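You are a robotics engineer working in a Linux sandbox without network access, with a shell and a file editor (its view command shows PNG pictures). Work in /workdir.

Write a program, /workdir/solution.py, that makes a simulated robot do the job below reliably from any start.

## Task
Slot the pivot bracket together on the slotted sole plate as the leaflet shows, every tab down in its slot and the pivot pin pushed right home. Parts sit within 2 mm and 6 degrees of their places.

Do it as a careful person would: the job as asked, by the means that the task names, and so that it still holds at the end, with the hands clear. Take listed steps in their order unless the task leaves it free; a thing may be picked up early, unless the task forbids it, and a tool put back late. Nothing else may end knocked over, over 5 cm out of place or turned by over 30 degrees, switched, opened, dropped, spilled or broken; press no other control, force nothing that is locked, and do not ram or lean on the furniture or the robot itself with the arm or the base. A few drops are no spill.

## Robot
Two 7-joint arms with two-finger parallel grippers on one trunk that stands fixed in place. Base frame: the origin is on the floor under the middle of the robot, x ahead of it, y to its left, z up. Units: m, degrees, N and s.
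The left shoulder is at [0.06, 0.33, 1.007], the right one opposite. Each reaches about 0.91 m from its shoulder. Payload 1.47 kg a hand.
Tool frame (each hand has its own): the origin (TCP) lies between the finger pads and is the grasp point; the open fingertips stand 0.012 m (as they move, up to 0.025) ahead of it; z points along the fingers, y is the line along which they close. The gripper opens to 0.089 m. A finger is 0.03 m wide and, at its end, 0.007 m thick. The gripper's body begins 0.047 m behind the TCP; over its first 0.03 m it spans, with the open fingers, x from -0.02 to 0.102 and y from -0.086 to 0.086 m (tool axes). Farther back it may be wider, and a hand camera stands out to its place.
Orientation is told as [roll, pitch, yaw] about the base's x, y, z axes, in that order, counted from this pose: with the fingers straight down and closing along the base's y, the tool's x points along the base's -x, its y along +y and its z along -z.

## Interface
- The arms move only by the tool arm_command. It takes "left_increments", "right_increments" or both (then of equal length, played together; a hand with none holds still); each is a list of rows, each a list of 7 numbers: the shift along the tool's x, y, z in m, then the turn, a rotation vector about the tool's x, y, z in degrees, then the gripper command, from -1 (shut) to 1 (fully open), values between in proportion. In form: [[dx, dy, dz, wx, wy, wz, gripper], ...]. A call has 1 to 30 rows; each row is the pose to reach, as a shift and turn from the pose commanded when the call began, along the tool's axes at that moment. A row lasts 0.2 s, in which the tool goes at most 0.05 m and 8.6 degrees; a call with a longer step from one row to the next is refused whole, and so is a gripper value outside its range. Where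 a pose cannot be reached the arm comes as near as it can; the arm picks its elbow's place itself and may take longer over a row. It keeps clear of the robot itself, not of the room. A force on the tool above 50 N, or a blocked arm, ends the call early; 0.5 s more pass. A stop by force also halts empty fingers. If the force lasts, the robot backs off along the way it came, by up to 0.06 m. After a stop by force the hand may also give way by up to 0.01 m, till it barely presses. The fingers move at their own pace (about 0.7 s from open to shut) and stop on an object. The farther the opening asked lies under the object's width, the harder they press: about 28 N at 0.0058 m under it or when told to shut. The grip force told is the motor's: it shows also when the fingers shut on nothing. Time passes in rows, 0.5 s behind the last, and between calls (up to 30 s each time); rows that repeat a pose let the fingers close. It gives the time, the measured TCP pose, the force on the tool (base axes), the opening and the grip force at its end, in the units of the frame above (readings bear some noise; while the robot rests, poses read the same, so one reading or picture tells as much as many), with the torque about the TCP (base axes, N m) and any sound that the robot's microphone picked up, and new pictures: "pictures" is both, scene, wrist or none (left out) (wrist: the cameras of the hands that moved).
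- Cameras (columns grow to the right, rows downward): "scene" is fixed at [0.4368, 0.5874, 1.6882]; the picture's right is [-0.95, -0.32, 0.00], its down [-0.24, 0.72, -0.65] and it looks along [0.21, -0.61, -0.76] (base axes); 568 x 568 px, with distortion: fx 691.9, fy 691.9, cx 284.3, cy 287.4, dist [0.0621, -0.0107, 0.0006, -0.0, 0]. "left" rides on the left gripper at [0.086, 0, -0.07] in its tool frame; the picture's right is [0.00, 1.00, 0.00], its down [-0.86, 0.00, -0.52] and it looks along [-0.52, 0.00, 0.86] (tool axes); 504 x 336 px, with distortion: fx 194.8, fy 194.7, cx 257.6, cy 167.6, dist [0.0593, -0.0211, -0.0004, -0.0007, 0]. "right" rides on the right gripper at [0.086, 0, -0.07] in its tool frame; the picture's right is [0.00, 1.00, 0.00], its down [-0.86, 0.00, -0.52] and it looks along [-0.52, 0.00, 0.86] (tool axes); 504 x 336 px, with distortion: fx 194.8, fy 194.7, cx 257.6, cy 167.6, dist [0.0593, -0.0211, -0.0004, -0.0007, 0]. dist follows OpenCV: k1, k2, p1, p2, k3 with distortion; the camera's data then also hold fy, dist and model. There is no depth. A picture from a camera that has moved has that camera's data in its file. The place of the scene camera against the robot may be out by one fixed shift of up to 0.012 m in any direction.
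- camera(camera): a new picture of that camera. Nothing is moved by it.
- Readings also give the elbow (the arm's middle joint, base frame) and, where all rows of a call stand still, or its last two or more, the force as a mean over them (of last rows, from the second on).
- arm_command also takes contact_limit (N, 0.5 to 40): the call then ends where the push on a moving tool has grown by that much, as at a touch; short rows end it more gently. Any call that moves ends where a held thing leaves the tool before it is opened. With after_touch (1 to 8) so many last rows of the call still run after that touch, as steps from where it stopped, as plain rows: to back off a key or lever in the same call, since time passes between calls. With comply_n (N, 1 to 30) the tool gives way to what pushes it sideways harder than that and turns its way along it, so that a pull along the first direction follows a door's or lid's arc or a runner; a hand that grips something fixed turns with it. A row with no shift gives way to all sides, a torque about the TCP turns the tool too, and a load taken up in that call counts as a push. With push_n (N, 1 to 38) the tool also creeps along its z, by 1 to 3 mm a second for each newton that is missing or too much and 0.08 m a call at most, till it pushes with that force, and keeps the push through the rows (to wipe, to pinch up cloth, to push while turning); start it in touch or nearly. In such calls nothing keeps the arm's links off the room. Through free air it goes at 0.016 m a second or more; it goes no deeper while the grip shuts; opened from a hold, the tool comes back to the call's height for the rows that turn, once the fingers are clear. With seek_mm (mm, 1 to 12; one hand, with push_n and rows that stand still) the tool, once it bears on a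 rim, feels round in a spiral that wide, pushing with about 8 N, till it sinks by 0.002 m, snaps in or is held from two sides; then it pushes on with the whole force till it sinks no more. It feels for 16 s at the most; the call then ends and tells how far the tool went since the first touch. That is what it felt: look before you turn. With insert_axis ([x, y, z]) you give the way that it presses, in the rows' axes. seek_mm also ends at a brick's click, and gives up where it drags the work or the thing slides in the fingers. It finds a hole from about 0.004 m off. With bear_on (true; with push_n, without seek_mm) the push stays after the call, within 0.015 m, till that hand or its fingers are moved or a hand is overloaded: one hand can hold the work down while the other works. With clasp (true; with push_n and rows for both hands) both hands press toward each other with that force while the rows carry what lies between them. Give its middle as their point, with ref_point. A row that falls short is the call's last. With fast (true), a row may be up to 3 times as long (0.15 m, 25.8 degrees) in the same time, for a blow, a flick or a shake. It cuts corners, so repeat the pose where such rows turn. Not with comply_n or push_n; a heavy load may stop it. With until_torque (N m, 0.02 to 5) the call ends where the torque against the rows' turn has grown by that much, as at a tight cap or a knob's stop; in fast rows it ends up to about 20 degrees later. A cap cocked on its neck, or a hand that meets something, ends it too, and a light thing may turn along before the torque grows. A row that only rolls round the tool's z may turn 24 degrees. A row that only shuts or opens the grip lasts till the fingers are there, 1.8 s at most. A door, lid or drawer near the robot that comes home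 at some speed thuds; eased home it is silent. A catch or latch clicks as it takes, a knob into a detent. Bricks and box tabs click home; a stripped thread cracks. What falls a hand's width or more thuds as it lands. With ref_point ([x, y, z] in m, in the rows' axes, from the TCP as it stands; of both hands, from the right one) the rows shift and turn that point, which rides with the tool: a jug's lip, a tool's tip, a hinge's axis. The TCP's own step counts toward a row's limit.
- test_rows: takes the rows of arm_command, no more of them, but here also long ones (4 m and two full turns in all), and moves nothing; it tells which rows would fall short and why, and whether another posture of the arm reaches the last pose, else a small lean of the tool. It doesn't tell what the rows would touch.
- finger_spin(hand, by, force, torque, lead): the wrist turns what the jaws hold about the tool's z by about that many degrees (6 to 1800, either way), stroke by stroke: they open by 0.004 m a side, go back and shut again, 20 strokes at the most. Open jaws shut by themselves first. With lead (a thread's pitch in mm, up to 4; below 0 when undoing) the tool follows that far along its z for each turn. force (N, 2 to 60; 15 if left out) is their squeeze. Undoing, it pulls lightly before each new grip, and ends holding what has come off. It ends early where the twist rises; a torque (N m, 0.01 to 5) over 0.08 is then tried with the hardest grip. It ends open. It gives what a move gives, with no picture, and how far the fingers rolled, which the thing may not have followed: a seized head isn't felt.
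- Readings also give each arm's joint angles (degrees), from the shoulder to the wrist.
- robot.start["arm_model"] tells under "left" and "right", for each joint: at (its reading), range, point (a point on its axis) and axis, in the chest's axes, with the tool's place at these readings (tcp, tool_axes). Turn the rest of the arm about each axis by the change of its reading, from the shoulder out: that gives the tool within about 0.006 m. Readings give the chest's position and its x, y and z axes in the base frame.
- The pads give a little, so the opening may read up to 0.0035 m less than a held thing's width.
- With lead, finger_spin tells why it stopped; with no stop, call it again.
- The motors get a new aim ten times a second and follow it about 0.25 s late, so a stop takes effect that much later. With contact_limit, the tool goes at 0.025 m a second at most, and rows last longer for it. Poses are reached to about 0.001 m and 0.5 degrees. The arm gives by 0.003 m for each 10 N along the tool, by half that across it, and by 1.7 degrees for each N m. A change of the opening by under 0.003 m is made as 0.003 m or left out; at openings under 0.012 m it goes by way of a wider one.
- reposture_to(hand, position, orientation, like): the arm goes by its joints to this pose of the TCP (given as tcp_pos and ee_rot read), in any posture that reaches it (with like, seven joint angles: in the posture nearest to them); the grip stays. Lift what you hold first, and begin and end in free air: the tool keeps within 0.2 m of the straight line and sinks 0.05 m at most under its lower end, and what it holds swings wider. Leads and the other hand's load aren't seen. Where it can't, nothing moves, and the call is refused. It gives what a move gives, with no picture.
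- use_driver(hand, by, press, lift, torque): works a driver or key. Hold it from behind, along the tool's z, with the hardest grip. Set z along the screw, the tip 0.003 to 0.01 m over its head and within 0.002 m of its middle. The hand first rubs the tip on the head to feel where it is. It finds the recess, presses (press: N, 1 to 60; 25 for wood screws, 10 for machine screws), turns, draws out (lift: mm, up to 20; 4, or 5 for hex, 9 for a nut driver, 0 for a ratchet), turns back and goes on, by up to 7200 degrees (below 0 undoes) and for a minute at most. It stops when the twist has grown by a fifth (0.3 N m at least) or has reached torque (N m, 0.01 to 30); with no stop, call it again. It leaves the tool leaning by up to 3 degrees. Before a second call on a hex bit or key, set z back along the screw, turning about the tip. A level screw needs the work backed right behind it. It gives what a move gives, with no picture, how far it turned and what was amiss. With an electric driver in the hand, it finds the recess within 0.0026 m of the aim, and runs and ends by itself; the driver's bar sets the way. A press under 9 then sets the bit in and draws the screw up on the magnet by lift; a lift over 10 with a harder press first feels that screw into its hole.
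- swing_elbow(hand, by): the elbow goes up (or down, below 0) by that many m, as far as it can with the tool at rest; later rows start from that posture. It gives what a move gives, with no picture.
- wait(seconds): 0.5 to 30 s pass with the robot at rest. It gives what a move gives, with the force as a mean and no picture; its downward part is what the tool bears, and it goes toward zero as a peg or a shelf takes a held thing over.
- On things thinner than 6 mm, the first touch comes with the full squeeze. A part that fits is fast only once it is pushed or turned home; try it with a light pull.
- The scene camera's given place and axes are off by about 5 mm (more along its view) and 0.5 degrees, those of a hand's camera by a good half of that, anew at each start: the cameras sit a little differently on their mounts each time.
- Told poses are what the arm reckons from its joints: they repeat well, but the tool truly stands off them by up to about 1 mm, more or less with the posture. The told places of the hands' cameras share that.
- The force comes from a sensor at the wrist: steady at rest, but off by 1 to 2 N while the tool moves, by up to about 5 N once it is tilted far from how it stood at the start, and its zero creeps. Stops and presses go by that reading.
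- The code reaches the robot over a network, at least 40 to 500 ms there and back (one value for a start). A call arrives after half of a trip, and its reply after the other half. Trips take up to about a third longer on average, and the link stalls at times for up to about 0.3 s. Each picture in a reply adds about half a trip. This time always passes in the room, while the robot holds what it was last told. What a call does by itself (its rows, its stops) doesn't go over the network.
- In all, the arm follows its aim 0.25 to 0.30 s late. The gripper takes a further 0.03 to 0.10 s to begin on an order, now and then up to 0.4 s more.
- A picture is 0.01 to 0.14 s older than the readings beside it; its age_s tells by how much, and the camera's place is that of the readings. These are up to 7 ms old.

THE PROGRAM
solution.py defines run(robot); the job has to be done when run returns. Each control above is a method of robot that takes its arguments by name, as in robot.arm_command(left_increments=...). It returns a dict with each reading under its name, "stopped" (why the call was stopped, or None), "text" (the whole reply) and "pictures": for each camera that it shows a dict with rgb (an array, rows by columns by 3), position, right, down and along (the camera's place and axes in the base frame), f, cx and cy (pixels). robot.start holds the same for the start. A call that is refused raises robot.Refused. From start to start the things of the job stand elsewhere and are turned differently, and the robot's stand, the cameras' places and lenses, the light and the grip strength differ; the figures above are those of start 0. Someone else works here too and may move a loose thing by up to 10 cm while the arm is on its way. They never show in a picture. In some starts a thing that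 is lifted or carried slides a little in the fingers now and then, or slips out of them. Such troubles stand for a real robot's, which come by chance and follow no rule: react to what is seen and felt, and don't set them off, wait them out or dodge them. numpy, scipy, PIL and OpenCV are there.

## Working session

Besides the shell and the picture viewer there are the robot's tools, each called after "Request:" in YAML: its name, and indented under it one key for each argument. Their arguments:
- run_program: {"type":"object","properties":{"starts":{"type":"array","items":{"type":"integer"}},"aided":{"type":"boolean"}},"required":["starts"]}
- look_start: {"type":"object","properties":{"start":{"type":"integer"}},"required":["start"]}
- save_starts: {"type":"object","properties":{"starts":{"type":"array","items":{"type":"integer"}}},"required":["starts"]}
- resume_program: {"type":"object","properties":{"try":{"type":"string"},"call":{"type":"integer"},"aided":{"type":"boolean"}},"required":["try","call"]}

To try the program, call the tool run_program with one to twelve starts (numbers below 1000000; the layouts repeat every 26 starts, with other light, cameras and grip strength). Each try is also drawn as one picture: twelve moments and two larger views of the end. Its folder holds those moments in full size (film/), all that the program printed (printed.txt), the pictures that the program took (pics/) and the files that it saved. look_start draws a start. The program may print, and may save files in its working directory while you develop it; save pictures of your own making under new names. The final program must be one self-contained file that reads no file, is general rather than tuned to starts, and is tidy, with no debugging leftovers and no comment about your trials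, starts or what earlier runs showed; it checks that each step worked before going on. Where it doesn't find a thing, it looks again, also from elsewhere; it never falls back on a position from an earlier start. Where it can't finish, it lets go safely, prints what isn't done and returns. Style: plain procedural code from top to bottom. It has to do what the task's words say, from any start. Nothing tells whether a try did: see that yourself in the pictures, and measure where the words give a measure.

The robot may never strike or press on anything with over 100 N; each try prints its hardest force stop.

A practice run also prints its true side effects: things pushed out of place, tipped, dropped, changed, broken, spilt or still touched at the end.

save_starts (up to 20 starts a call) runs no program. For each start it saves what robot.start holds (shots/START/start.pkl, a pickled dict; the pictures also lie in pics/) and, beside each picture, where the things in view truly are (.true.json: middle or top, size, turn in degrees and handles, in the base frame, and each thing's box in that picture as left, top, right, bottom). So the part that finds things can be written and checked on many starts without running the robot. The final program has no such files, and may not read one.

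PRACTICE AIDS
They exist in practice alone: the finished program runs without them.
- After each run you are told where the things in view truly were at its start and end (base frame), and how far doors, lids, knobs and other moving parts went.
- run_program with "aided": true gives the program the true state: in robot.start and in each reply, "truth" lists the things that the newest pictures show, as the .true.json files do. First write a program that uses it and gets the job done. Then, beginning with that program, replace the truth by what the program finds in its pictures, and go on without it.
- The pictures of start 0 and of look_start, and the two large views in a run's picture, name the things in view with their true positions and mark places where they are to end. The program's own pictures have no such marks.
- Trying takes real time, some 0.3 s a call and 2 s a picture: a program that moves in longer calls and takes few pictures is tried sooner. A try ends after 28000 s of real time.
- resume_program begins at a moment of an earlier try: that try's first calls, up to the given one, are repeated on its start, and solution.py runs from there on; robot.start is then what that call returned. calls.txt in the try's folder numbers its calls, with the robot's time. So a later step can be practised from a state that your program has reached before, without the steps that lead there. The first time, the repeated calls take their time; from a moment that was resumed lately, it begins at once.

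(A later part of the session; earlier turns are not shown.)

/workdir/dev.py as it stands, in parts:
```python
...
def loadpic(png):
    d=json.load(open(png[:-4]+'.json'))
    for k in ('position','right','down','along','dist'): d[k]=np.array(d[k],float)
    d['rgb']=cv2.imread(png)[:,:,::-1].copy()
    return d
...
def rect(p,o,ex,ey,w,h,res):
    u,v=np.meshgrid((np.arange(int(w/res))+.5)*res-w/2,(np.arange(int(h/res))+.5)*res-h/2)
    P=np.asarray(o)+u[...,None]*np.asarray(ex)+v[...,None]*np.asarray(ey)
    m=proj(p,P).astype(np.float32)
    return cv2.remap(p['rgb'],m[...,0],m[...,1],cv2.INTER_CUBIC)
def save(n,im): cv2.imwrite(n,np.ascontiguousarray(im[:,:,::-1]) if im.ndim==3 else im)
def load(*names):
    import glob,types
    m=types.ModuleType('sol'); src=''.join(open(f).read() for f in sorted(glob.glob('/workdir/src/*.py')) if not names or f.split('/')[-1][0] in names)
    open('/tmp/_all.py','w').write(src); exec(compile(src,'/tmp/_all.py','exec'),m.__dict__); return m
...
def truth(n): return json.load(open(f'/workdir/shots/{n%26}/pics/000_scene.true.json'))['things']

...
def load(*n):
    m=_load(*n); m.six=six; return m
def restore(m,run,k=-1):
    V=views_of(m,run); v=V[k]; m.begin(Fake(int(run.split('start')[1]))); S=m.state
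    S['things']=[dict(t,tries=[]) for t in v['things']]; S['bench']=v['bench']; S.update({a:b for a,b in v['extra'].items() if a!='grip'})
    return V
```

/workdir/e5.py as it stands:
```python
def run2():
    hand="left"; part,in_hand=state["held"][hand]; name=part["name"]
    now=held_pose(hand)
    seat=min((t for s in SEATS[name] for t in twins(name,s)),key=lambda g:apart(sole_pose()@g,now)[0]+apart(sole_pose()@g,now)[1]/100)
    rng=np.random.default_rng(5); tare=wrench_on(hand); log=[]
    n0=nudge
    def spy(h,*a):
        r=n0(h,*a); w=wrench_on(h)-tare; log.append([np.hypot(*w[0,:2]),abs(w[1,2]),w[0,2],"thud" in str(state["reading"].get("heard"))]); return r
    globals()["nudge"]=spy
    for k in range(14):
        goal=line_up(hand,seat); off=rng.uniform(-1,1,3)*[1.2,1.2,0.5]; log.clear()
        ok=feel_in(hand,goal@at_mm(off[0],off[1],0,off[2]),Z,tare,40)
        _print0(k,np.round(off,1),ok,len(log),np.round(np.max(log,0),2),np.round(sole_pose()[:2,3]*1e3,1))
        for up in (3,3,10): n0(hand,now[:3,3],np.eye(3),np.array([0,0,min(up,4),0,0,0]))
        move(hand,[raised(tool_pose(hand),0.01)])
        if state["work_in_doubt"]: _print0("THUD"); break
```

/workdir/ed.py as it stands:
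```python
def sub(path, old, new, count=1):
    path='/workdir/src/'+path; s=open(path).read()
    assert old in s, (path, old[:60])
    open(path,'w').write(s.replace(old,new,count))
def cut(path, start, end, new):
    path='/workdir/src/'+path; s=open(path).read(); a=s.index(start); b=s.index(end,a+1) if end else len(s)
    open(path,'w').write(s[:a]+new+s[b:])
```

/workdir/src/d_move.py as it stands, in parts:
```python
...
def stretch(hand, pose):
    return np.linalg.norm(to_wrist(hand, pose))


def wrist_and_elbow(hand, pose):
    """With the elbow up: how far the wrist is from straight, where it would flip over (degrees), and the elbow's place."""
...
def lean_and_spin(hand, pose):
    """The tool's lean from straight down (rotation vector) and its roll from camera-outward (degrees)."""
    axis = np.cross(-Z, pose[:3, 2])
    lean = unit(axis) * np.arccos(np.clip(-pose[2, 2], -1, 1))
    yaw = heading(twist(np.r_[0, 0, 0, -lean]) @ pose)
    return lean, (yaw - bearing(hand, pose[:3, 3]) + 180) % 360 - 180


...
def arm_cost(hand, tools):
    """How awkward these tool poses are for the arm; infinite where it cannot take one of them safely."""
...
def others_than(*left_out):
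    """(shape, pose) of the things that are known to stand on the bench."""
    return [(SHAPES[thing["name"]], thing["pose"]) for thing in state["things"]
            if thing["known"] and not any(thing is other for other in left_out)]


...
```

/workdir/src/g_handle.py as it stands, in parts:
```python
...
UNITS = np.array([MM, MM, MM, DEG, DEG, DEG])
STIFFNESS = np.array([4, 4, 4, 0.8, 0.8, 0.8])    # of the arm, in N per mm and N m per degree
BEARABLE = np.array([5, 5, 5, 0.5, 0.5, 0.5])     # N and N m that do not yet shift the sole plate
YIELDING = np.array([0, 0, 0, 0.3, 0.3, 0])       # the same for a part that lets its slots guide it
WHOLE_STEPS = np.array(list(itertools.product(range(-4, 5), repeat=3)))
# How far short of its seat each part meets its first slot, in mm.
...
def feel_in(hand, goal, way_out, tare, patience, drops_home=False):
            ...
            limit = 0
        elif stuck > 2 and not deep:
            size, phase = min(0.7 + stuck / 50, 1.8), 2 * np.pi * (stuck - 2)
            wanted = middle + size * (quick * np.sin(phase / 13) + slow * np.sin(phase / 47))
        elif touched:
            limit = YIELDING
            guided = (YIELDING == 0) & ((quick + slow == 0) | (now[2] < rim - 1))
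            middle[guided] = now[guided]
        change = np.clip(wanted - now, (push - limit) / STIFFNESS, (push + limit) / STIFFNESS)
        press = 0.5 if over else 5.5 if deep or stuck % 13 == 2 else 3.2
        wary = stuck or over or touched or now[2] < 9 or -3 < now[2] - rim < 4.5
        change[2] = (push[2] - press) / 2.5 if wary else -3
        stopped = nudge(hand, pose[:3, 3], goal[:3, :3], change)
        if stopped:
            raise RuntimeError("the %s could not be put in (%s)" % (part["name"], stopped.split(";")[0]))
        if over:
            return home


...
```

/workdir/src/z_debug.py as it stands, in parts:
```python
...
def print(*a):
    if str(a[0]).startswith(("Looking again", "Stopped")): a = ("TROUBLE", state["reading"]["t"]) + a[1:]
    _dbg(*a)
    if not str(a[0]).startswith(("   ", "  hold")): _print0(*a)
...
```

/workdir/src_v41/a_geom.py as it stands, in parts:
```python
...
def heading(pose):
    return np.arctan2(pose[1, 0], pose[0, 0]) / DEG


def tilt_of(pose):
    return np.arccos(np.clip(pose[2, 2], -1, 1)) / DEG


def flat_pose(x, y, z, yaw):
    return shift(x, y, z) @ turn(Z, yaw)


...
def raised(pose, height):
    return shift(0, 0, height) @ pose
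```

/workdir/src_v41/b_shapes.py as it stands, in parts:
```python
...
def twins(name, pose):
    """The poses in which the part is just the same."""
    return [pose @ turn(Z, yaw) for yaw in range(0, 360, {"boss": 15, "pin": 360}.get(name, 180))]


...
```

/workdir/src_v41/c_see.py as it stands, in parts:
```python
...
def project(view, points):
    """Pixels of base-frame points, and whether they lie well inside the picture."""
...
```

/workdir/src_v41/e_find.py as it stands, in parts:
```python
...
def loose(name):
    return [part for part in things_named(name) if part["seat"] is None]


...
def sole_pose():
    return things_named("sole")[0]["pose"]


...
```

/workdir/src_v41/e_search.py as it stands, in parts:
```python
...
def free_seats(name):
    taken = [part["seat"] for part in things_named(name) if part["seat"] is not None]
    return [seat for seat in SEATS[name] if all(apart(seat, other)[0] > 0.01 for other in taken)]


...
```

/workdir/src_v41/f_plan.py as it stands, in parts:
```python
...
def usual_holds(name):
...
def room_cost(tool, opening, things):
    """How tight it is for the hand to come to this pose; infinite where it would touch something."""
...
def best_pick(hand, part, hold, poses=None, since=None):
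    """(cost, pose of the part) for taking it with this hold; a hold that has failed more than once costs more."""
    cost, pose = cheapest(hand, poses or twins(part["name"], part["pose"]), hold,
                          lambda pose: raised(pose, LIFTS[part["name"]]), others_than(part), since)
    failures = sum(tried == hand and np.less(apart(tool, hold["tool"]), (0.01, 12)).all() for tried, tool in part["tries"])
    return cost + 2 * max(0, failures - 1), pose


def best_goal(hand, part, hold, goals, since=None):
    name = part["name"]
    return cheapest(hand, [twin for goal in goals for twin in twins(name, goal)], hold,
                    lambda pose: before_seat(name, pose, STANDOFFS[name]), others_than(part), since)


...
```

Request:
resume_program:
  try: "041_start143"
  call: 194

```text
start 143: the program ran to its end; ended at 740 s after 331 calls; force stops 0; side effects: ram long is still touched; picture: runs/047_start143/film.png
truly, at the start (base frame, m): slotted sole plate middle [0.7, -0.047, 0.743], turned -86.0 degrees; long rib middle [0.71, 0.195, 0.771], turned -90.0 degrees; sloped cross rib middle [0.61, 0.195, 0.769], turned -90.0 degrees; round-topped cheek plate middle [0.765, -0.247, 0.799], turned -90.0 degrees; long rib middle [0.76, 0.195, 0.771], turned -90.0 degrees; sloped cross rib middle [0.66, 0.195, 0.769], turned -90.0 degrees; round-topped cheek plate middle [0.765, -0.333, 0.799], turned -90.0 degrees; narrow deck plate middle [0.67, -0.29, 0.765], turned -90.0 degrees; threaded weld boss middle [0.588, -0.024, 0.75], turned 139.0 degrees; threaded weld boss middle [0.804, 0.117, 0.75], turned 143.0 degrees; threaded weld boss middle [0.572, -0.163, 0.75], turned -124.0 degrees; threaded weld boss middle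 [0.562, 0.082, 0.75], turned 78.0 degrees; pivot pin middle [0.584, -0.29, 0.764], turned 0.0 degrees; blue stop pin middle [0.587, 0.516, 0.768], turned -90.0 degrees; orange star knob middle [0.57, 0.585, 0.754], turned 0.0 degrees; blue stop pin middle [0.587, 0.46, 0.768], turned -90.0 degrees
truly, at the end (base frame, m): slotted sole plate middle [0.641, -0.02, 0.743], turned -106.0 degrees; long rib middle [0.619, -0.014, 0.784], turned -106.0 degrees; sloped cross rib middle [0.61, 0.195, 0.769], turned -90.0 degrees; round-topped cheek plate middle [0.765, -0.247, 0.799], turned -90.0 degrees; long rib middle [0.76, 0.195, 0.771], turned -90.0 degrees; sloped cross rib middle [0.66, 0.195, 0.769], turned -90.0 degrees; round-topped cheek plate middle [0.765, -0.333, 0.799], turned -90.0 degrees; narrow deck plate middle [0.67, -0.29, 0.765], turned -90.0 degrees; threaded weld boss middle [0.717, 0.053, 0.751], turned 160.0 degrees; threaded weld boss middle [0.665, -0.124, 0.751], turned -124.0 degrees; threaded weld boss middle [0.564, -0.094, 0.751], turned 62.0 degrees; pivot pin middle [0.584, -0.29, 0.764], turned 0.0 degrees; bracket leaflet middle [0.971, 0.077, 0.873], turned -90.0 degrees; short frame tube middle [0.76, 0.401, 0.752], turned 0.0 degrees
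0 [0.7 0.7 0. ] True 18 [2.06 0.04 5.4  0.  ] [642.6 -21. ]
1 [-0.5 -1.1 -0.1] True 26 [4.29 0.04 5.2  0.  ] [642.3 -20.7]
2 [-0.2 -1.1 -0.5] True 18 [2.06 0.17 6.6  0.  ] [642.4 -21. ]
3 [ 1.2  0.4 -0.3] True 13 [1.7  0.14 6.3  0.  ] [642.2 -20.6]
4 [-0.2  1.1  0.4] True 47 [5.6  0.27 5.6  0.  ] [642.1 -20.8]
5 [ 0.8 -0.3 -0. ] True 13 [2.04 0.05 6.4  0.  ] [642.3 -20.5]
6 [ 0.4 -1.1  0.1] True 14 [3.11 0.04 5.5  0.  ] [641.6 -20.6]
7 [-0.5  0.9 -0.4] True 13 [2.5  0.06 5.6  0.  ] [640.1 -20.4]
8 [ 0.4  0.9 -0.3] True 24 [2.89 0.04 5.2  0.  ] [640.4 -19.9]
9 [ 0.9  0.9 -0.5] True 14 [2.48 0.08 5.3  0.  ] [639.9 -19.7]
10 [ 0.5 -1.2  0. ] True 13 [2.57 0.03 5.9  0.  ] [640.5 -20.4]
11 [-0.2 -0.7 -0.2] True 15 [2.52 0.02 4.4  0.  ] [640.5 -20. ]
12 [ 0.7 -0.4 -0.4] True 14 [2.27 0.05 6.7  0.  ] [640.5 -20. ]
13 [ 0.5 -0.1  0.3] True 15 [1.75 0.02 6.4  0.  ] [640.4 -19.8]
```

```bash
cd /workdir && grep -E "feel|held fit" runs/047_start143/log.txt | awk '/held fit/{n++} n==5' | cut -c7-100 | sed -n 7,50p
```

```text
feel 0 [-0.1  0.1  7.6 -0.   0.2  0.1] [-0.  -0.3  0.2] [0.05 0.   0.  ]
feel 0 [-0.2  0.   5.8 -0.1  0.2  0.1] [ 0.2 -0.1  0.1] [0.02 0.04 0.01]
feel 0 [-0.   0.2  5.2 -0.   0.2  0.1] [-0.1 -0.   0.2] [-0.   -0.03  0.01]
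feel 1 [ 0.1  0.4  5.  -0.   0.1  0.1] [ 0.2 -0.2  1.1] [ 0.02 -0.02  0.01]
feel 2 [ 0.1  0.6  4.9  0.   0.  -0. ] [ 0.1 -1.   4.7] [-0.02  0.12  0.03]
feel 3 [0.1 0.3 4.9 0.1 0.  0.1] [-0.3  1.5  4.7] [-0.02 -0.11  0.04]
feel 4 [ 0.2  0.1  4.9 -0.   0.   0.1] [-0.5  0.7  3.5] [-0.04 -0.14  0.03]
feel 5 [ 0.2  0.1  4.9 -0.   0.   0.1] [-0.2  0.1  2.8] [-0.04 -0.11  0.01]
feel 0 [ 0.1  0.7  4.7 -0.1  0.1 -0. ] [ 0.  -0.7  3.4] [-0.01 -0.12 -0.02]
feel 1 [-0.   0.9  4.7 -0.1  0.1 -0. ] [-0.1 -0.6  2.4] [-0.02 -0.11 -0.01]
feel 2 [-0.2  1.   4.7 -0.   0.1  0.1] [-0.2 -0.4  2.5] [ 0.02 -0.09  0.  ]
feel 3 [-0.1  1.1  4.7  0.   0.1 -0. ] [-1.2 -0.6  4.1] [-0.04 -0.2  -0.03]
feel 4 [-0.1  0.7  4.7  0.1  0.1  0.1] [-0.6  1.1  4.6] [ 0.04 -0.09  0.02]
feel 5 [-0.6  1.2  6.3 -0.   0.2  0.1] [-0.2  0.3  0.1] [-0.04 -0.04 -0.  ]
feel 6 [0.  0.5 4.7 0.1 0.1 0.1] [-0.9  0.1  2.7] [-0.04 -0.13  0.01]
feel 7 [0.1 0.4 4.6 0.1 0.  0.1] [-0.4  0.7  4.5] [-0.01 -0.07  0.04]
feel 8 [ 0.1  0.2  4.6 -0.   0.1  0.1] [-0.4  0.5  3.3] [-0.03 -0.1   0.02]
feel 9 [ 0.1  0.2  4.6  0.   0.1 -0. ] [-0.1  0.1  2.8] [-0.02 -0.06  0.01]
feel 10 [ 0.2  0.1  4.6 -0.1 -0.   0.5] [-0.5 -0.7  2.7] [ 0.   -0.12  0.  ]
feel 11 [ 0.2  0.1  4.6 -0.1 -0.   0.5] [-0.5 -0.9  2.5] [-0.01 -0.11 -0.01]
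feel 0 [-0.2 -1.3  4.  -0.   0.1  0.5] [0.5 1.  0.6] [-0.02 -0.03 -0.03]
feel 1 [-0.4 -0.9  3.8 -0.1  0.  -0.1] [ 0.3 -1.5  1.9] [ 0.04 -0.04 -0.03]
feel 0 [-0.2 -0.9  3.5 -0.1  0.1 -0.1] [ 0.7 -1.8  4.5] [ 0.01  0.01 -0.08]
feel 1 [-0.1 -1.   3.4 -0.1  0.1 -0.1] [ 2.3 -1.5  3. ] [ 0.03  0.09 -0.05]
feel 2 [-0.1 -1.   3.4 -0.1  0.1 -0.1] [ 2.1 -1.7  3.4] [ 0.04  0.04 -0.06]
feel 3 [-0.1 -1.   3.4 -0.1  0.1 -0.1] [ 2.2 -1.8  3.3] [ 0.06  0.07 -0.06]
feel 4 [-0.1 -1.   3.4 -0.1  0.1 -0.1] [ 2.3 -1.7  3.1] [ 0.05  0.07 -0.07]
feel 5 [-0.1 -0.9  3.4 -0.1  0.1 -0.1] [ 2.1 -1.6  3.1] [ 0.03  0.05 -0.06]
feel 6 [ 0.  -0.8  3.4 -0.4  0.  -0.2] [ 1.6 -4.5  5.6] [ 0.03  0.01 -0.09]
feel 7 [ 0.1 -0.9  3.4 -0.3 -0.1  0.2] [ 1.7 -4.3  4.3] [-0.   -0.04 -0.27]
feel 8 [ 0.1 -1.   3.4  0.1 -0.1  0.2] [ 1.5 -5.4  5. ] [-0.02 -0.08 -0.19]
feel 9 [ 0.1 -1.   3.4  0.1 -0.1  0.2] [ 1.7 -4.5  3.5] [ 0.01 -0.17 -0.2 ]
feel 10 [ 0.1 -1.   3.4  0.1 -0.1  0.2] [ 1.6 -4.3  3.2] [-0.01 -0.19 -0.19]
feel 11 [ 0.1 -1.   3.5  0.1 -0.1  0.2] [ 1.8 -4.5  3.4] [-0.01 -0.14 -0.21]
feel 12 [-0.1 -1.1  3.5  0.3  0.   0.3] [ 1.8 -2.9  2.9] [ 0.   -0.13 -0.14]
feel 13 [-0.2 -1.   3.9  0.5  0.1  0.5] [ 2.1 -1.6  2.3] [ 0.   -0.05 -0.08]
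feel 14 [-0.8 -0.8  4.4  0.1  0.4  0.4] [ 1.1 -2.3  2. ] [ 0.03 -0.09 -0.09]
feel 15 [-1.1 -0.6  4.6  0.3 -0.1  0.9] [ 0.  -0.4  0.5] [ 0.05 -0.01 -0.01]
feel 16 [ 0.5 -1.   3.4  0.5  0.   0.2] [-0.6  0.8  1.9] [ 0.05  0.03 -0.09]
feel 0 [ 0.5 -1.2  0.5  0.1  0.  -0. ] [-0.1  2.3  0.4] [ 0.04 -0.02 -0.12]
feel 0 [ 0.7 -1.5 -0.2  0.   0.  -0. ] [-0.  -0.2  2.6] [0.02 0.04 0.  ]
feel 1 [ 0.6 -1.4 -0.2  0.   0.  -0. ] [ 0.1 -0.7  4.2] [ 0.02  0.07 -0.09]
```

```bash
cd /workdir && cat > q.py <<'E'
from ed import *
cut('g_handle.py','STIFFNESS = ','WHOLE_STEPS','''RELIEF = np.array([2.6, 2.6, 2.6, 0.8, 0.8, 0.8])      # N for which the hand gives way by a mm, N m for a degree
BEARABLE = np.array([3.4, 3.4, 3.4, 0.5, 0.5, 0.5])    # N and N m that do not yet shift the sole plate
YIELDING = np.array([0, 0, 0, 0.3, 0.3, 0])            # the same for a part that lets its slots guide it
''')
sub('g_handle.py','(push - limit) / STIFFNESS, (push + limit) / STIFFNESS','(push - limit) / RELIEF, (push + limit) / RELIEF')
sub('g_handle.py','change[2] = (push[2] - press) / 2.5 if wary','change[2] = (push[2] - press) / RELIEF[2] if wary')
E
python3 q.py; sed -i 's/range(14)/range(24)/; s/default_rng(5)/default_rng(6)/' e5.py; python3 mkres.py 041_start143 36 e5.py
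```

```text
194 372.1 s camera
```

Request:
resume_program:
  try: "041_start143"
  call: 194

```text
start 143: the program ran to its end; ended at 957 s after 532 calls; force stops 0; side effects: ram long is still touched; picture: runs/048_start143/film.png
truly, at the start (base frame, m): slotted sole plate middle [0.7, -0.047, 0.743], turned -86.0 degrees; long rib middle [0.71, 0.195, 0.771], turned -90.0 degrees; sloped cross rib middle [0.61, 0.195, 0.769], turned -90.0 degrees; round-topped cheek plate middle [0.765, -0.247, 0.799], turned -90.0 degrees; long rib middle [0.76, 0.195, 0.771], turned -90.0 degrees; sloped cross rib middle [0.66, 0.195, 0.769], turned -90.0 degrees; round-topped cheek plate middle [0.765, -0.333, 0.799], turned -90.0 degrees; narrow deck plate middle [0.67, -0.29, 0.765], turned -90.0 degrees; threaded weld boss middle [0.588, -0.024, 0.75], turned 139.0 degrees; threaded weld boss middle [0.804, 0.117, 0.75], turned 143.0 degrees; threaded weld boss middle [0.572, -0.163, 0.75], turned -124.0 degrees; threaded weld boss middle [0.562, 0.082, 0.75], turned 78.0 degrees; pivot pin middle [0.584, -0.29, 0.764], turned 0.0 degrees; blue stop pin middle [0.587, 0.516, 0.768], turned -90.0 degrees; orange star knob middle [0.57, 0.585, 0.754], turned 0.0 degrees; blue stop pin middle [0.587, 0.46, 0.768], turned -90.0 degrees
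truly, at the end (base frame, m): 
0 [ 0.1 -0.4 -0.1] True 13 [1.1  0.08 4.5  0.  ] [642.6 -21. ]
1 [-0.3  1.2  0.1] True 20 [2.  0.1 5.5 0. ] [642.1 -20.9]
2 [ 0.4 -0.4  0.2] True 14 [1.63 0.02 5.1  0.  ] [641.5 -20.2]
3 [-0.9 -1.1  0.4] True 45 [3.61 0.09 6.5  0.  ] [640.9 -19.8]
4 [-1.2  1.1  0.3] True 15 [3.   0.11 4.7  0.  ] [640.6 -19.7]
5 [ 0.7 -1.1 -0.3] True 15 [2.21 0.08 5.6  0.  ] [640.3 -19.4]
6 [ 0.8 -0.2  0.1] True 14 [2.53 0.02 6.2  0.  ] [639.1 -19.1]
7 [-0.9 -0.8 -0. ] True 16 [2.94 0.04 5.2  0.  ] [638.1 -19.1]
8 [ 0.6  0.1 -0.4] True 15 [2.45 0.1  4.5  0.  ] [637.8 -18.8]
9 [ 0.9 -0.9 -0.1] True 14 [2.11 0.03 6.1  0.  ] [637.4 -18.4]
10 [ 0.2 -0.4 -0.1] True 15 [2.11 0.07 6.3  0.  ] [637.9 -18.6]
11 [ 0.9 -0.1  0. ] True 15 [1.39 0.12 5.8  0.  ] [637.6 -18.6]
12 [ 1.1 -0.5  0.4] True 16 [2.19 0.13 6.7  0.  ] [637.5 -18.8]
13 [-0.3 -0.5  0.4] True 17 [2.33 0.09 6.5  0.  ] [637.4 -18.3]
14 [-1.   0.9  0.3] True 17 [3.54 0.14 5.9  0.  ] [636.8 -18.3]
15 [ 0.9 -1.1 -0.3] True 22 [2.53 0.1  4.9  0.  ] [636.8 -18.3]
16 [ 0.7 -0.2 -0.5] True 14 [1.4  0.25 5.   0.  ] [637.2 -18.3]
17 [0.5 0.7 0.5] True 18 [3.09 0.17 4.4  0.  ] [637.4 -18.4]
18 [-0.8 -0.6  0.3] True 12 [2.6  0.07 6.5  0.  ] [637.2 -18.6]
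19 [-1.  -0.5 -0. ] True 15 [2.55 0.07 4.3  0.  ] [636.2 -17.9]
20 [-0.2  0.1  0.4] True 14 [3.04 0.07 5.4  0.  ] [636.9 -18.2]
21 [0.3 0.4 0.1] True 13 [1.92 0.1  6.1  0.  ] [636.5 -18. ]
22 [-0.7 -0.1  0.5] True 15 [0.86 0.04 5.1  0.  ] [635.8 -18.3]
23 [1.  0.6 0. ] True 15 [3.22 0.05 4.5  0.  ] [636.  -17.8]
```

```bash
cd /workdir && grep -n -E "==|heard|TROUBLE|LOST|seen|part fit" runs/041_start149/log.txt | tail -14 | cut -c1-210; grep -n -E "==|heard|TROUBLE|LOST|seen" runs/041_start145/log.txt | cut -c1-210
```

```text
579:   == long rib left [0.76  0.195 0.752] lean 20 w 0.005 cost 2.8 to [ 0.662 -0.05   0.747]
584:   part fit long rib 0.7 296 [-0.27 -0.06  0.52 -0.    0.    0.32]
613:   == cross rib left [0.66  0.195 0.752] lean 0 w 0.005 cost 1.0 to [0.652 0.013 0.747]
617:   part fit cross rib 0.75 123 [ 0.3   0.    0.54 -0.   -0.   -0.52]
671:   == cross rib left [0.61  0.195 0.752] lean 10 w 0.005 cost 2.3 to [ 0.631 -0.106  0.747]
675:   part fit cross rib 0.76 195 [ 0.08 -0.07  0.56 -0.    0.    0.08]
744:   == deck right [ 0.67  -0.29   0.763] lean 0 w 0.06 cost 1.2 to [ 0.641 -0.047  0.787]
748:   part fit deck 0.72 352 [-0.07  0.78  0.88 -0.   -0.    0.14]
777:   == cheek right [ 0.765 -0.334  0.797] lean 0 w 0.005 cost 3.1 to [ 0.637 -0.066  0.793]
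782:   part fit cheek 0.4 157 [-0.62  0.42 -0.15 -0.   -0.   -1.51]
783:TROUBLE 1282.4 the cheek is not where it was
802:  part seen cheek [ 0.77 -0.33] 6 4298 [0.6, 0.6, 0.6, 0.6, 0.6, 0.6, 0.6, 0.6] (933, array([ 0.766, -0.334,  0.802]), 3)
844:  part seen cheek [ 0.77 -0.33] 6 4444 [0.59, 0.59, 0.59, 0.59, 0.59, 0.59, 0.59, 0.59] (988, array([ 0.767, -0.334,  0.802]), 2)
861:  part seen cheek [ 0.77 -0.25] 6 6222 [0.59, 0.59, 0.59, 0.59, 0.59, 0.59, 0.59, 0.59] (977, array([ 0.765, -0.248,  0.802]), 0)
61:   == boss left [0.547 0.027 0.745] lean 5 w 0.024 cost 0.5 to [0.606 0.065 0.746]
90:   == boss right [ 0.535 -0.211  0.745] lean 5 w 0.024 cost 0.6 to [ 0.553 -0.112  0.746]
95:TROUBLE 198.0 the boss is not where it was
126:  boss seen [(0.83, 480), (0.61, 496), (0.67, 591), (0.63, 698)] [ 0.528 -0.216  0.745] 1 0.83 480
127:   == boss right [ 0.528 -0.216  0.745] lean 5 w 0.024 cost 0.7 to [ 0.553 -0.111  0.746]
156:   == boss right [ 0.644 -0.412  0.745] lean 5 w 0.024 cost 1.3 to [ 0.652 -0.142  0.746]
165:TROUBLE 321.4 the fingers missed the boss
211:  boss seen [(0.79, 503), (0.66, 515), (0.66, 595), (0.7, 708)] [ 0.713 -0.473  0.744] 2 0.8 505
212:   == boss right [ 0.826 -0.152  0.745] lean 25 w 0.024 cost 2.1 to [ 0.653 -0.141  0.746]
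257:  boss seen [(0.82, 503), (0.62, 479), (0.67, 559), (0.7, 709)] [ 0.713 -0.474  0.745] 2 0.83 503
```

```bash
cd /workdir && cat > q.py <<'E'
from dev import *
import time
m=load(*'abcdefghy'); V=restore(m,'041_start149'); S=m.state
print(S['side_fence'],S['far_fence'],S['bench'])
for t in S['things']: print(t['name'],t['known'],t['astray'],t['seat'] is not None,np.round(t['pose'][:3,3],3),round(m.tilt_of(t['pose']),1),round(m.heading(t['pose'])))
for t in S['things']: t['known']=True
goals=[m.sole_pose()@s for s in m.free_seats('cheek')]
for p in m.loose('cheek'):
    for hold in m.usual_holds('cheek'):
        c,pose=m.best_pick('right',p,hold)
        print(round(hold['cost'],1),round(c,1),[ (round(m.arm_cost('right',[q@hold['tool'],m.raised(q,.038)@hold['tool']]),1), round(m.room_cost(q@hold['tool'],.017,m.others_than(p)),1)) for q in m.twins('cheek',p['pose'])],[round(m.best_goal('right',p,hold,[g])[0],1) for g in goals])
E
python3 q.py | sed 's/np.float64//g'; sed -n 776,784p runs/041_start149/log.txt | cut -c1-150
```

```text
-0.48029373983541906 0.8567625790361088 0.7406366821925587
sole True False False [ 0.64 -0.05  0.75] 0.0 80
rib rack True False False [0.69 0.2  0.74] 0.0 -90
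cross rib True False True [ 0.63 -0.11  0.75] 0.0 -10
cross rib True False True [0.65 0.01 0.75] 0.0 -10
long rib True True True [ 0.62 -0.04  0.75] 0.0 80
long rib True False True [ 0.66 -0.05  0.75] 0.0 -100
deck True False True [ 0.64 -0.05  0.79] 0.0 80
deck stand True False False [ 0.67 -0.29  0.76] 0.0 90
cheek rack True False False [ 0.77 -0.29  0.74] 0.0 90
cheek True True False [ 0.77 -0.33  0.8 ] 2.3 90
cheek False False False [ 0.77 -0.25  0.8 ] 0.0 90
pin True False False [ 0.58 -0.31  0.77] 0.0 -91
pin cradle True False False [ 0.58 -0.31  0.77] 0.0 -91
boss True True True [ 0.68 -0.15  0.75] 0.0 20
boss True False True [0.71 0.04 0.75] 0.0 -40
boss True True True [ 0.57 -0.13  0.75] 0.0 35
boss True False True [0.61 0.05 0.75] 0.0 -55
0.0 inf [(inf, 0), (inf, 0)] [(0.0), (0.0)]
0.0 inf [(inf, 0), (inf, 0)] [(0.0), (0.0)]
0.2 inf [(inf, 0), (inf, 0)] [(0.0), (0.0)]
0.4 inf [(inf, 0), (inf, 0)] [(0.0), (0.0)]
0.6 inf [(inf, (0.6)), (inf, 0)] [(0.0), (0.0)]
1.0 inf [(inf, inf), (inf, 0)] [(0.0), (0.0)]
1.4 inf [(inf, inf), (inf, 0)] [(0.1), (0.3)]
2.0 inf [(inf, inf), (inf, 0)] [(0.3), (0.8)]
0.0 inf [(inf, 0), (inf, 0)] [(0.0), (0.0)]
0.0 inf [(inf, 0), (inf, 0)] [(0.0), (0.0)]
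0.2 2.2 [((2.2), 0), (inf, 0)] [(0.0), (0.0)]
0.4 2.0 [((2.0), 0), (inf, 0)] [(0.0), (0.0)]
0.6 1.9 [((1.9), 0), (inf, 0)] [(0.0), (0.0)]
1.0 1.9 [((1.9), 0), (inf, 0)] [(0.0), (0.0)]
1.4 1.8 [((1.8), 0), (inf, 0)] [(0.1), (0.3)]
2.0 1.9 [((1.9), 0), (inf, 0)] [(0.3), (0.8)]
   seat fit deck 0.72 331 [-0.3   0.52  0.81 -0.01 -0.09  0.05] [np.float64(0.95), np.float64(0.85), np.float64(0.76), np.float64(0.76)]
   == cheek right [ 0.765 -0.334  0.797] lean 0 w 0.005 cost 3.1 to [ 0.637 -0.066  0.793]
      1274.0 r n4 [ 0.641 -0.048  0.951] e[ 0.5 -0.3  0.3] a0.3 F[0.4, 0.7, -0.1] T[-0.11, 0.09, 0.02] w71.3 q7 -52 el-0.24 s0.600 q6 75 pred 74 -0.24
      1281.4 r n17 [ 0.765 -0.334  0.886] e[0.  2.3 1. ] a0.4 F[0.3, 0.5, -0.3] T[-0.07, 0.07, 0.02] w88.8 q7 87 el-0.32 s0.641 q6 80 pred 80 -0.33  
      1282.4 r n1 [ 0.765 -0.334  0.886] e[0.1 0.2 0.1] a0.3 F[0.5, 0.3, -0.5] T[-0.05, 0.11, 0.02] w88.8 q7 87 el-0.32 s0.641 q6 81 pred 80 -0.33  
      look #156 right
   part fit cheek 0.4 157 [-0.62  0.42 -0.15 -0.   -0.   -1.51]
TROUBLE 1282.4 the cheek is not where it was
      1283.6 r n2 [ 0.765 -0.334  0.886] e[ 0.  -0.1  0. ] a0.1 F[0.4, 0.5, -0.4] T[-0.09, 0.09, 0.02] w88.8 q7 87 el-0.32 s0.642 q6 81 pred 78 -0.33 
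```

```bash
cd /workdir && cat > q.py <<'E'
from dev import *
m=load(*'abcdefghy'); V=restore(m,'041_start149'); S=m.state
print(S['arm']['right'], S['robot'].start['arm_model']['right']['range'])
for t in S['things']: t['known']=True
p=m.loose('cheek')[0]
for pose in (p['pose'], m.flat_pose(.765,-.333,.796,90)):
  for hold in list(m.usual_holds('cheek'))[::2]:
    print([ (round(m.stretch('right',q@hold['tool']),3), round(m.stretch('right',m.raised(q,.038)@hold['tool']),3), round(m.lean_and_spin('right',q@hold['tool'])[1]), round(m.wrist_and_elbow('right',q@hold['tool'])[1][1],2)) for q in m.twins('cheek',pose)])
E
python3 q.py | sed 's/np.float64//g'; cat runs/0[34]*/log.txt | grep -E " s0\.6[4-9]" | awk '{for(i=1;i<=NF;i++) if($i ~ /^s0\.6/) print $i}' | sort | uniq -c; grep -h -E " s0\.6(4[5-9]|[5-9])" runs/0*/log.txt | cut -c1-230 | head -12
```

```text
{'shoulder': array([ 0.06, -0.33,  1.01]), 'upper': (0.29764994540567274), 'fore': (0.351193009611524), 'kink': (0.2226677859589376), 'wrist_offset': (0.07592777318462288), 'tool_length': (0.24680401791547976)} [[-175.0, 175.0], [-116.0, 118.0], [-175.0, 175.0], [-3.0, 181.0], [-175.0, 175.0], [-95.0, 178.0], [-175.0, 175.0]]
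[((0.647), (0.653), 91, (-0.33)), ((0.647), (0.653), -89, (-0.33))]
[((0.649), (0.655), 91, (-0.35)), ((0.648), (0.654), -89, (-0.31))]
[((0.652), (0.657), 90, (-0.37)), ((0.65), (0.655), -89, (-0.29))]
[((0.657), (0.661), 90, (-0.39)), ((0.654), (0.658), -89, (-0.28))]
[((0.634), (0.639), 90, (-0.33)), ((0.634), (0.639), -90, (-0.33))]
[((0.635), (0.641), 90, (-0.35)), ((0.635), (0.64), -90, (-0.31))]
[((0.639), (0.644), 91, (-0.37)), ((0.638), (0.643), -90, (-0.29))]
[((0.644), (0.648), 91, (-0.39)), ((0.643), (0.647), -90, (-0.28))]
     89 s0.640
    110 s0.641
     56 s0.642
     17 s0.643
     13 s0.644
      1 s0.645
      1 s0.646
      1 s0.647
      1 s0.650
      1 s0.684
       422.0 l n20 [0.736 0.016 0.775] e[-2.3 -1.8 -2.3] a0.6 F[-4.7, -1.7, 5.1] T[0.09, 0.12, 0.02] w23.2 q7 -4 el0.20 s0.649 {'push_n': 6} 
       423.4 l n1 [0.73  0.012 0.778] e[ 3.4  2.2 -4.3] a0.3 F[2.6, -2.2, -0.2] T[0.04, -0.12, 0.01] w23.2 q7 -4 el0.19 s0.645  
       424.9 l n2 [0.733 0.015 0.773] e[-1.8  0.1  0.9] a0.5 F[-0.7, -0.5, 0.0] T[0.08, -0.09, 0.01] w36.4 q7 -4 el0.19 s0.646  
       425.9 l n1 [0.734 0.014 0.775] e[ 0.3 -0.3  0.1] a0.5 F[-0.5, -0.7, -0.1] T[0.11, -0.05, 0.01] w36.4 q7 -4 el0.20 s0.647  
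       427.6 l n2 [0.734 0.014 0.775] e[ 0.   0.2 -0.1] a0.0 F[-0.3, -0.6, -0.2] T[0.06, -0.03, 0.0] w23.2 q7 -4 el0.20 s0.647  
       428.9 l n2 [0.734 0.014 0.775] e[ 0.2 -0.1  0. ] a0.1 F[-2.1, 0.3, 5.9] T[0.21, 0.12, 0.02] w23.2 q7 -4 el0.20 s0.647 {'push_n': 6} 
       445.2 l n20 [0.741 0.014 0.775] e[-7.  -2.4 -1.9] a0.4 F[-0.9, -3.3, 0.5] T[0.05, -0.04, 0.04] w23.2 q7 -3 el0.20 s0.653 {'push_n': 6} 
       447.2 l n1 [0.733 0.009 0.773] e[ 1.3  2.4 -0.2] a0.3 F[0.5, 2.3, 0.2] T[0.1, -0.03, -0.02] w23.2 q7 -2 el0.20 s0.649  
       448.7 l n2 [0.735 0.012 0.773] e[-0.7 -1.6 -0.1] a0.0 F[-0.4, -0.7, -0.5] T[0.1, -0.05, 0.01] w36.4 q7 -2 el0.20 s0.648  
       449.9 l n1 [0.734 0.012 0.775] e[0.2 0.3 0.2] a0.6 F[-0.5, -1.0, 0.3] T[0.14, -0.05, 0.01] w36.4 q7 -4 el0.20 s0.648  
       451.7 l n2 [0.734 0.012 0.775] e[ 0.2 -0.1  0.4] a0.0 F[-0.4, -1.0, 0.2] T[0.15, -0.04, 0.02] w23.2 q7 -3 el0.20 s0.648  
       453.0 l n2 [0.735 0.012 0.776] e[0. 0. 0.] a0.0 F[-3.3, 1.5, 6.5] T[0.19, 0.13, 0.0] w23.2 q7 -3 el0.20 s0.648 {'push_n': 6} 
```

```bash
cd /workdir && cat > q.py <<'E'
import glob,re,collections,numpy as np
D=collections.defaultdict(list)
for f in sorted(glob.glob('runs/03[5-9]*/log.txt')+glob.glob('runs/04[01]*/log.txt')):
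    for line in open(f):
        m=re.match(r'   part fit (.*?) ([\d.]+) (\d+) \[',line)
        if m: D[m[1]].append((float(m[2]),int(m[3]),f[5:-8]))
for k,v in D.items():
    v.sort(); print(k,len(v),[(a,b,c[:3]+c[9:]) for a,b,c in v[:14 if k=='boss' else 7]])
E
python3 q.py; sed -n 90,96p runs/041_start145/log.txt | cut -c1-120; sed -n 156,166p runs/041_start145/log.txt | cut -c1-140
```

```text
boss 265 [(0.0, 80, '03524'), (0.01, 78, '041148'), (0.02, 75, '037116'), (0.02, 76, '036104'), (0.02, 79, '037119'), (0.05, 80, '037131'), (0.1, 79, '037130'), (0.15, 79, '036107'), (0.17, 62, '037122'), (0.34, 72, '037122'), (0.42, 80, '041145'), (0.49, 100, '041149'), (0.52, 65, '041149'), (0.59, 72, '036110')]
long rib 87 [(0.61, 225, '037117'), (0.62, 239, '03528'), (0.63, 223, '03528'), (0.63, 236, '037130'), (0.65, 227, '037119'), (0.65, 293, '036105'), (0.66, 295, '037131')]
cross rib 67 [(0.62, 101, '03528'), (0.62, 103, '036115'), (0.66, 210, '037131'), (0.67, 125, '03524'), (0.67, 214, '037130'), (0.68, 138, '037131'), (0.7, 124, '036104')]
deck 29 [(0.65, 353, '0358'), (0.69, 351, '041151'), (0.72, 351, '03516'), (0.72, 352, '041149'), (0.75, 353, '03524'), (0.75, 359, '036115'), (0.76, 352, '03522')]
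cheek 58 [(0.4, 157, '041149'), (0.61, 114, '036115'), (0.63, 104, '036108'), (0.63, 105, '041151'), (0.64, 165, '041151'), (0.65, 97, '03528'), (0.66, 109, '041142')]
pin 28 [(0.39, 140, '036115'), (0.59, 140, '037118'), (0.62, 140, '040116'), (0.63, 139, '036108'), (0.67, 139, '03524'), (0.71, 132, '0358'), (0.71, 140, '038125')]
   == boss right [ 0.535 -0.211  0.745] lean 5 w 0.024 cost 0.6 to [ 0.553 -0.112  0.746]
       192.5 l n4 [0.605 0.067 0.95 ] e[-0.7  0.4 -0.9] a0.1 F[-0.3, 0.3, -0.8] T[-0.04, -0.04, -0.01] w35.6 q7 -31 el0.
       198.0 r n10 [ 0.534 -0.211  0.824] e[ 0.3 -0.8 -0.3] a0.4 F[0.2, 0.3, 0.8] T[-0.04, 0.03, 0.01] w88.8 q7 35 el-0.
      look #25 right
   part fit boss 0.42 80 [ 2.29 -2.67 -0.06  0.   -0.   -0.  ]
TROUBLE 198.0 the boss is not where it was
       199.8 r n2 [ 0.534 -0.212  0.824] e[-0.2 -0.2  0.2] a0.1 F[0.3, 0.1, 0.6] T[-0.02, 0.05, 0.01] w88.8 q7 35 el-0.3
   == boss right [ 0.644 -0.412  0.745] lean 5 w 0.024 cost 1.3 to [ 0.652 -0.142  0.746]
       309.1 r n4 [ 0.551 -0.112  0.95 ] e[0.4 0.1 0.4] a0.1 F[-0.2, -0.2, 0.0] T[0.02, -0.04, 0.01] w35.6 q7 -4 el-0.29 s0.478 q6 56 pred 5
       314.4 r n12 [ 0.643 -0.411  0.824] e[-0.5 -0.1 -1.3] a0.3 F[-0.6, 0.2, 0.2] T[-0.04, -0.1, 0.01] w88.5 q7 22 el-0.34 s0.496 q6 43 pre
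      look #41 right
   part fit boss 0.77 78 [ 0.05 -1.04 -0.36  0.   -0.   -0.  ]
       316.5 r n2 [ 0.642 -0.412  0.822] e[0.7 0.4 0.7] a0.1 F[-0.2, 0.3, 0.5] T[-0.04, -0.04, 0.03] w36.1 q7 22 el-0.34 s0.497 q6 43 pred 4
       317.5 r n1 [ 0.642 -0.412  0.809] e[-0.   0.3  0.4] a0.1 F[0.2, 0.4, 0.4] T[-0.06, 0.0, 0.02] w36.1 q7 21 el-0.34 s0.494 q6 40 pred 4
       319.7 r n2 [ 0.642 -0.412  0.774] e[-0.3  0.  -0.4] a0.1 F[0.1, 0.0, 0.5] T[-0.01, 0.01, 0.02] w36.1 q7 21 el-0.34 s0.492 q6 36 pred 
       321.4 r n2 [ 0.642 -0.412  0.773] e[0.1 0.  0.2] a0.0 F[0.1, 0.0, 0.5] T[-0.01, 0.0, 0.02] w0.0 q7 21 el-0.34 s0.492 q6 36 pred 37 -0
TROUBLE 321.4 the fingers missed the boss
       323.0 r n4 [ 0.642 -0.412  0.819] e[-0.1  0.   0. ] a0.0 F[0.1, 0.3, -0.1] T[-0.06, 0.0, 0.01] w0.0 q7 21 el-0.34 s0.495 q6 42 pred 4
```

```bash
cd /workdir && cat > q.py <<'E'
from dev import *
m=load(*'abcdefghy'); V=restore(m,'041_start145'); S=m.state
print(len(V),S['side_fence'])
ims=[]
for v in V[-6:]:
    im=v['rgb'].astype(np.uint8).copy()
    for y,c in ((-0.48,(255,0,0)),(-0.52,(0,255,0)),(-0.56,(0,0,255))):
        P=np.array([[x,y,0.74] for x in np.arange(0.5,0.95,0.02)]); px,ok=m.project(v,P)
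        for u,w in px[ok]: cv2.circle(im,(int(u),int(w)),1,c,-1)
    ims.append(im)
save('v/a.png',np.vstack([np.hstack(ims[:3]),np.hstack(ims[3:])]))
E
python3 q.py
```

```text
69 -0.48208130286763856
```

View /workdir/v/a.png

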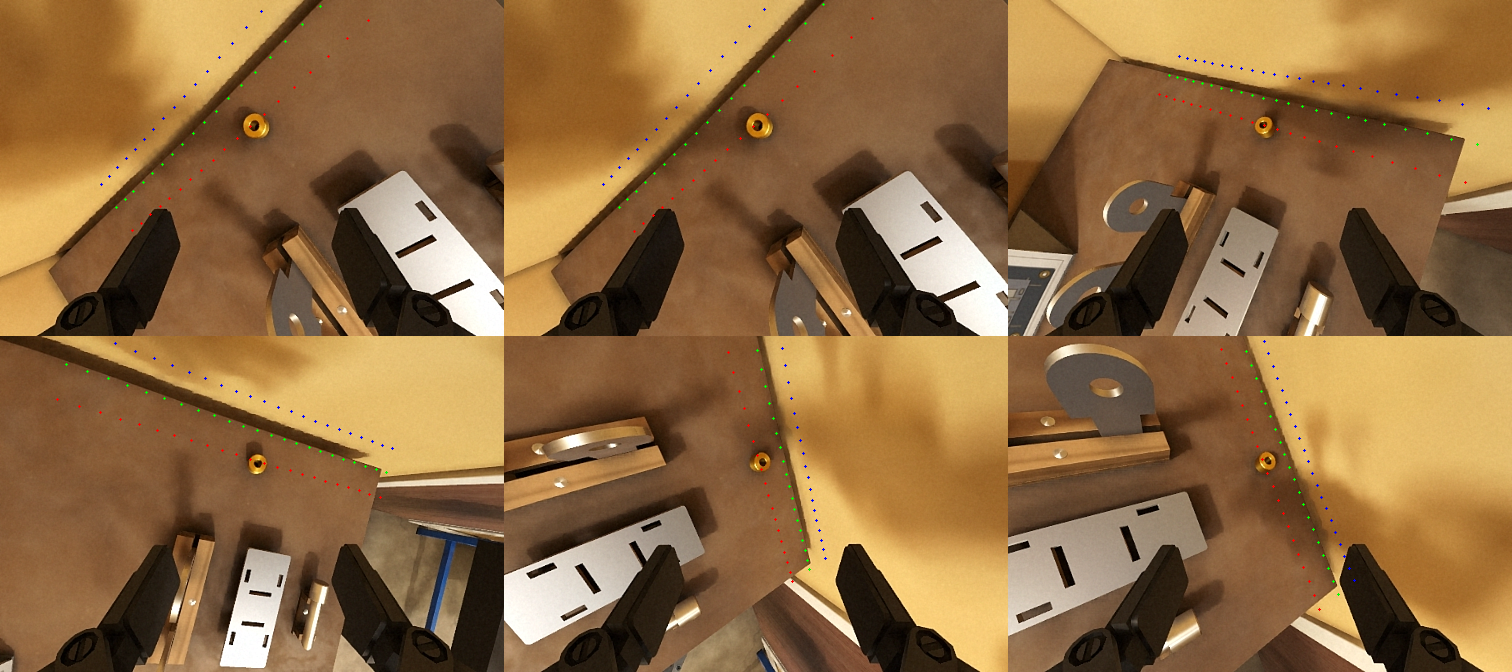

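```bash
cd /workdir && cat > q.py <<'E'
from dev import *
ims=[]
for n in range(26):
    p=loadpic(f'shots/{n}/pics/000_scene.png'); T=truth(n)
    d=[t for t in T if t['name']=='narrow deck plate'][0]['centre'][1]
    im=rect(p,[0.75,d-0.2,0.74],[0,-1,0],[-1,0,0],0.34,0.6,0.002).copy()
    for k,c in ((0.19,(255,0,0)),(0.24,(0,255,0))):
        im[::6,int((k-0.03)/0.002)]=c
    bos=[t['centre'][1]-d for t in T if 'boss' in t['name']]
    cv2.putText(im,'%d %.2f'%(n,min(bos)),(2,12),0,0.45,(255,255,255),1); ims.append(im)
ims.append(ims[0]*0)
save('v/a.png',np.vstack([np.hstack(ims[k:k+9]) for k in (0,9,18)]))
E
python3 q.py
```

```text
(no output)
```

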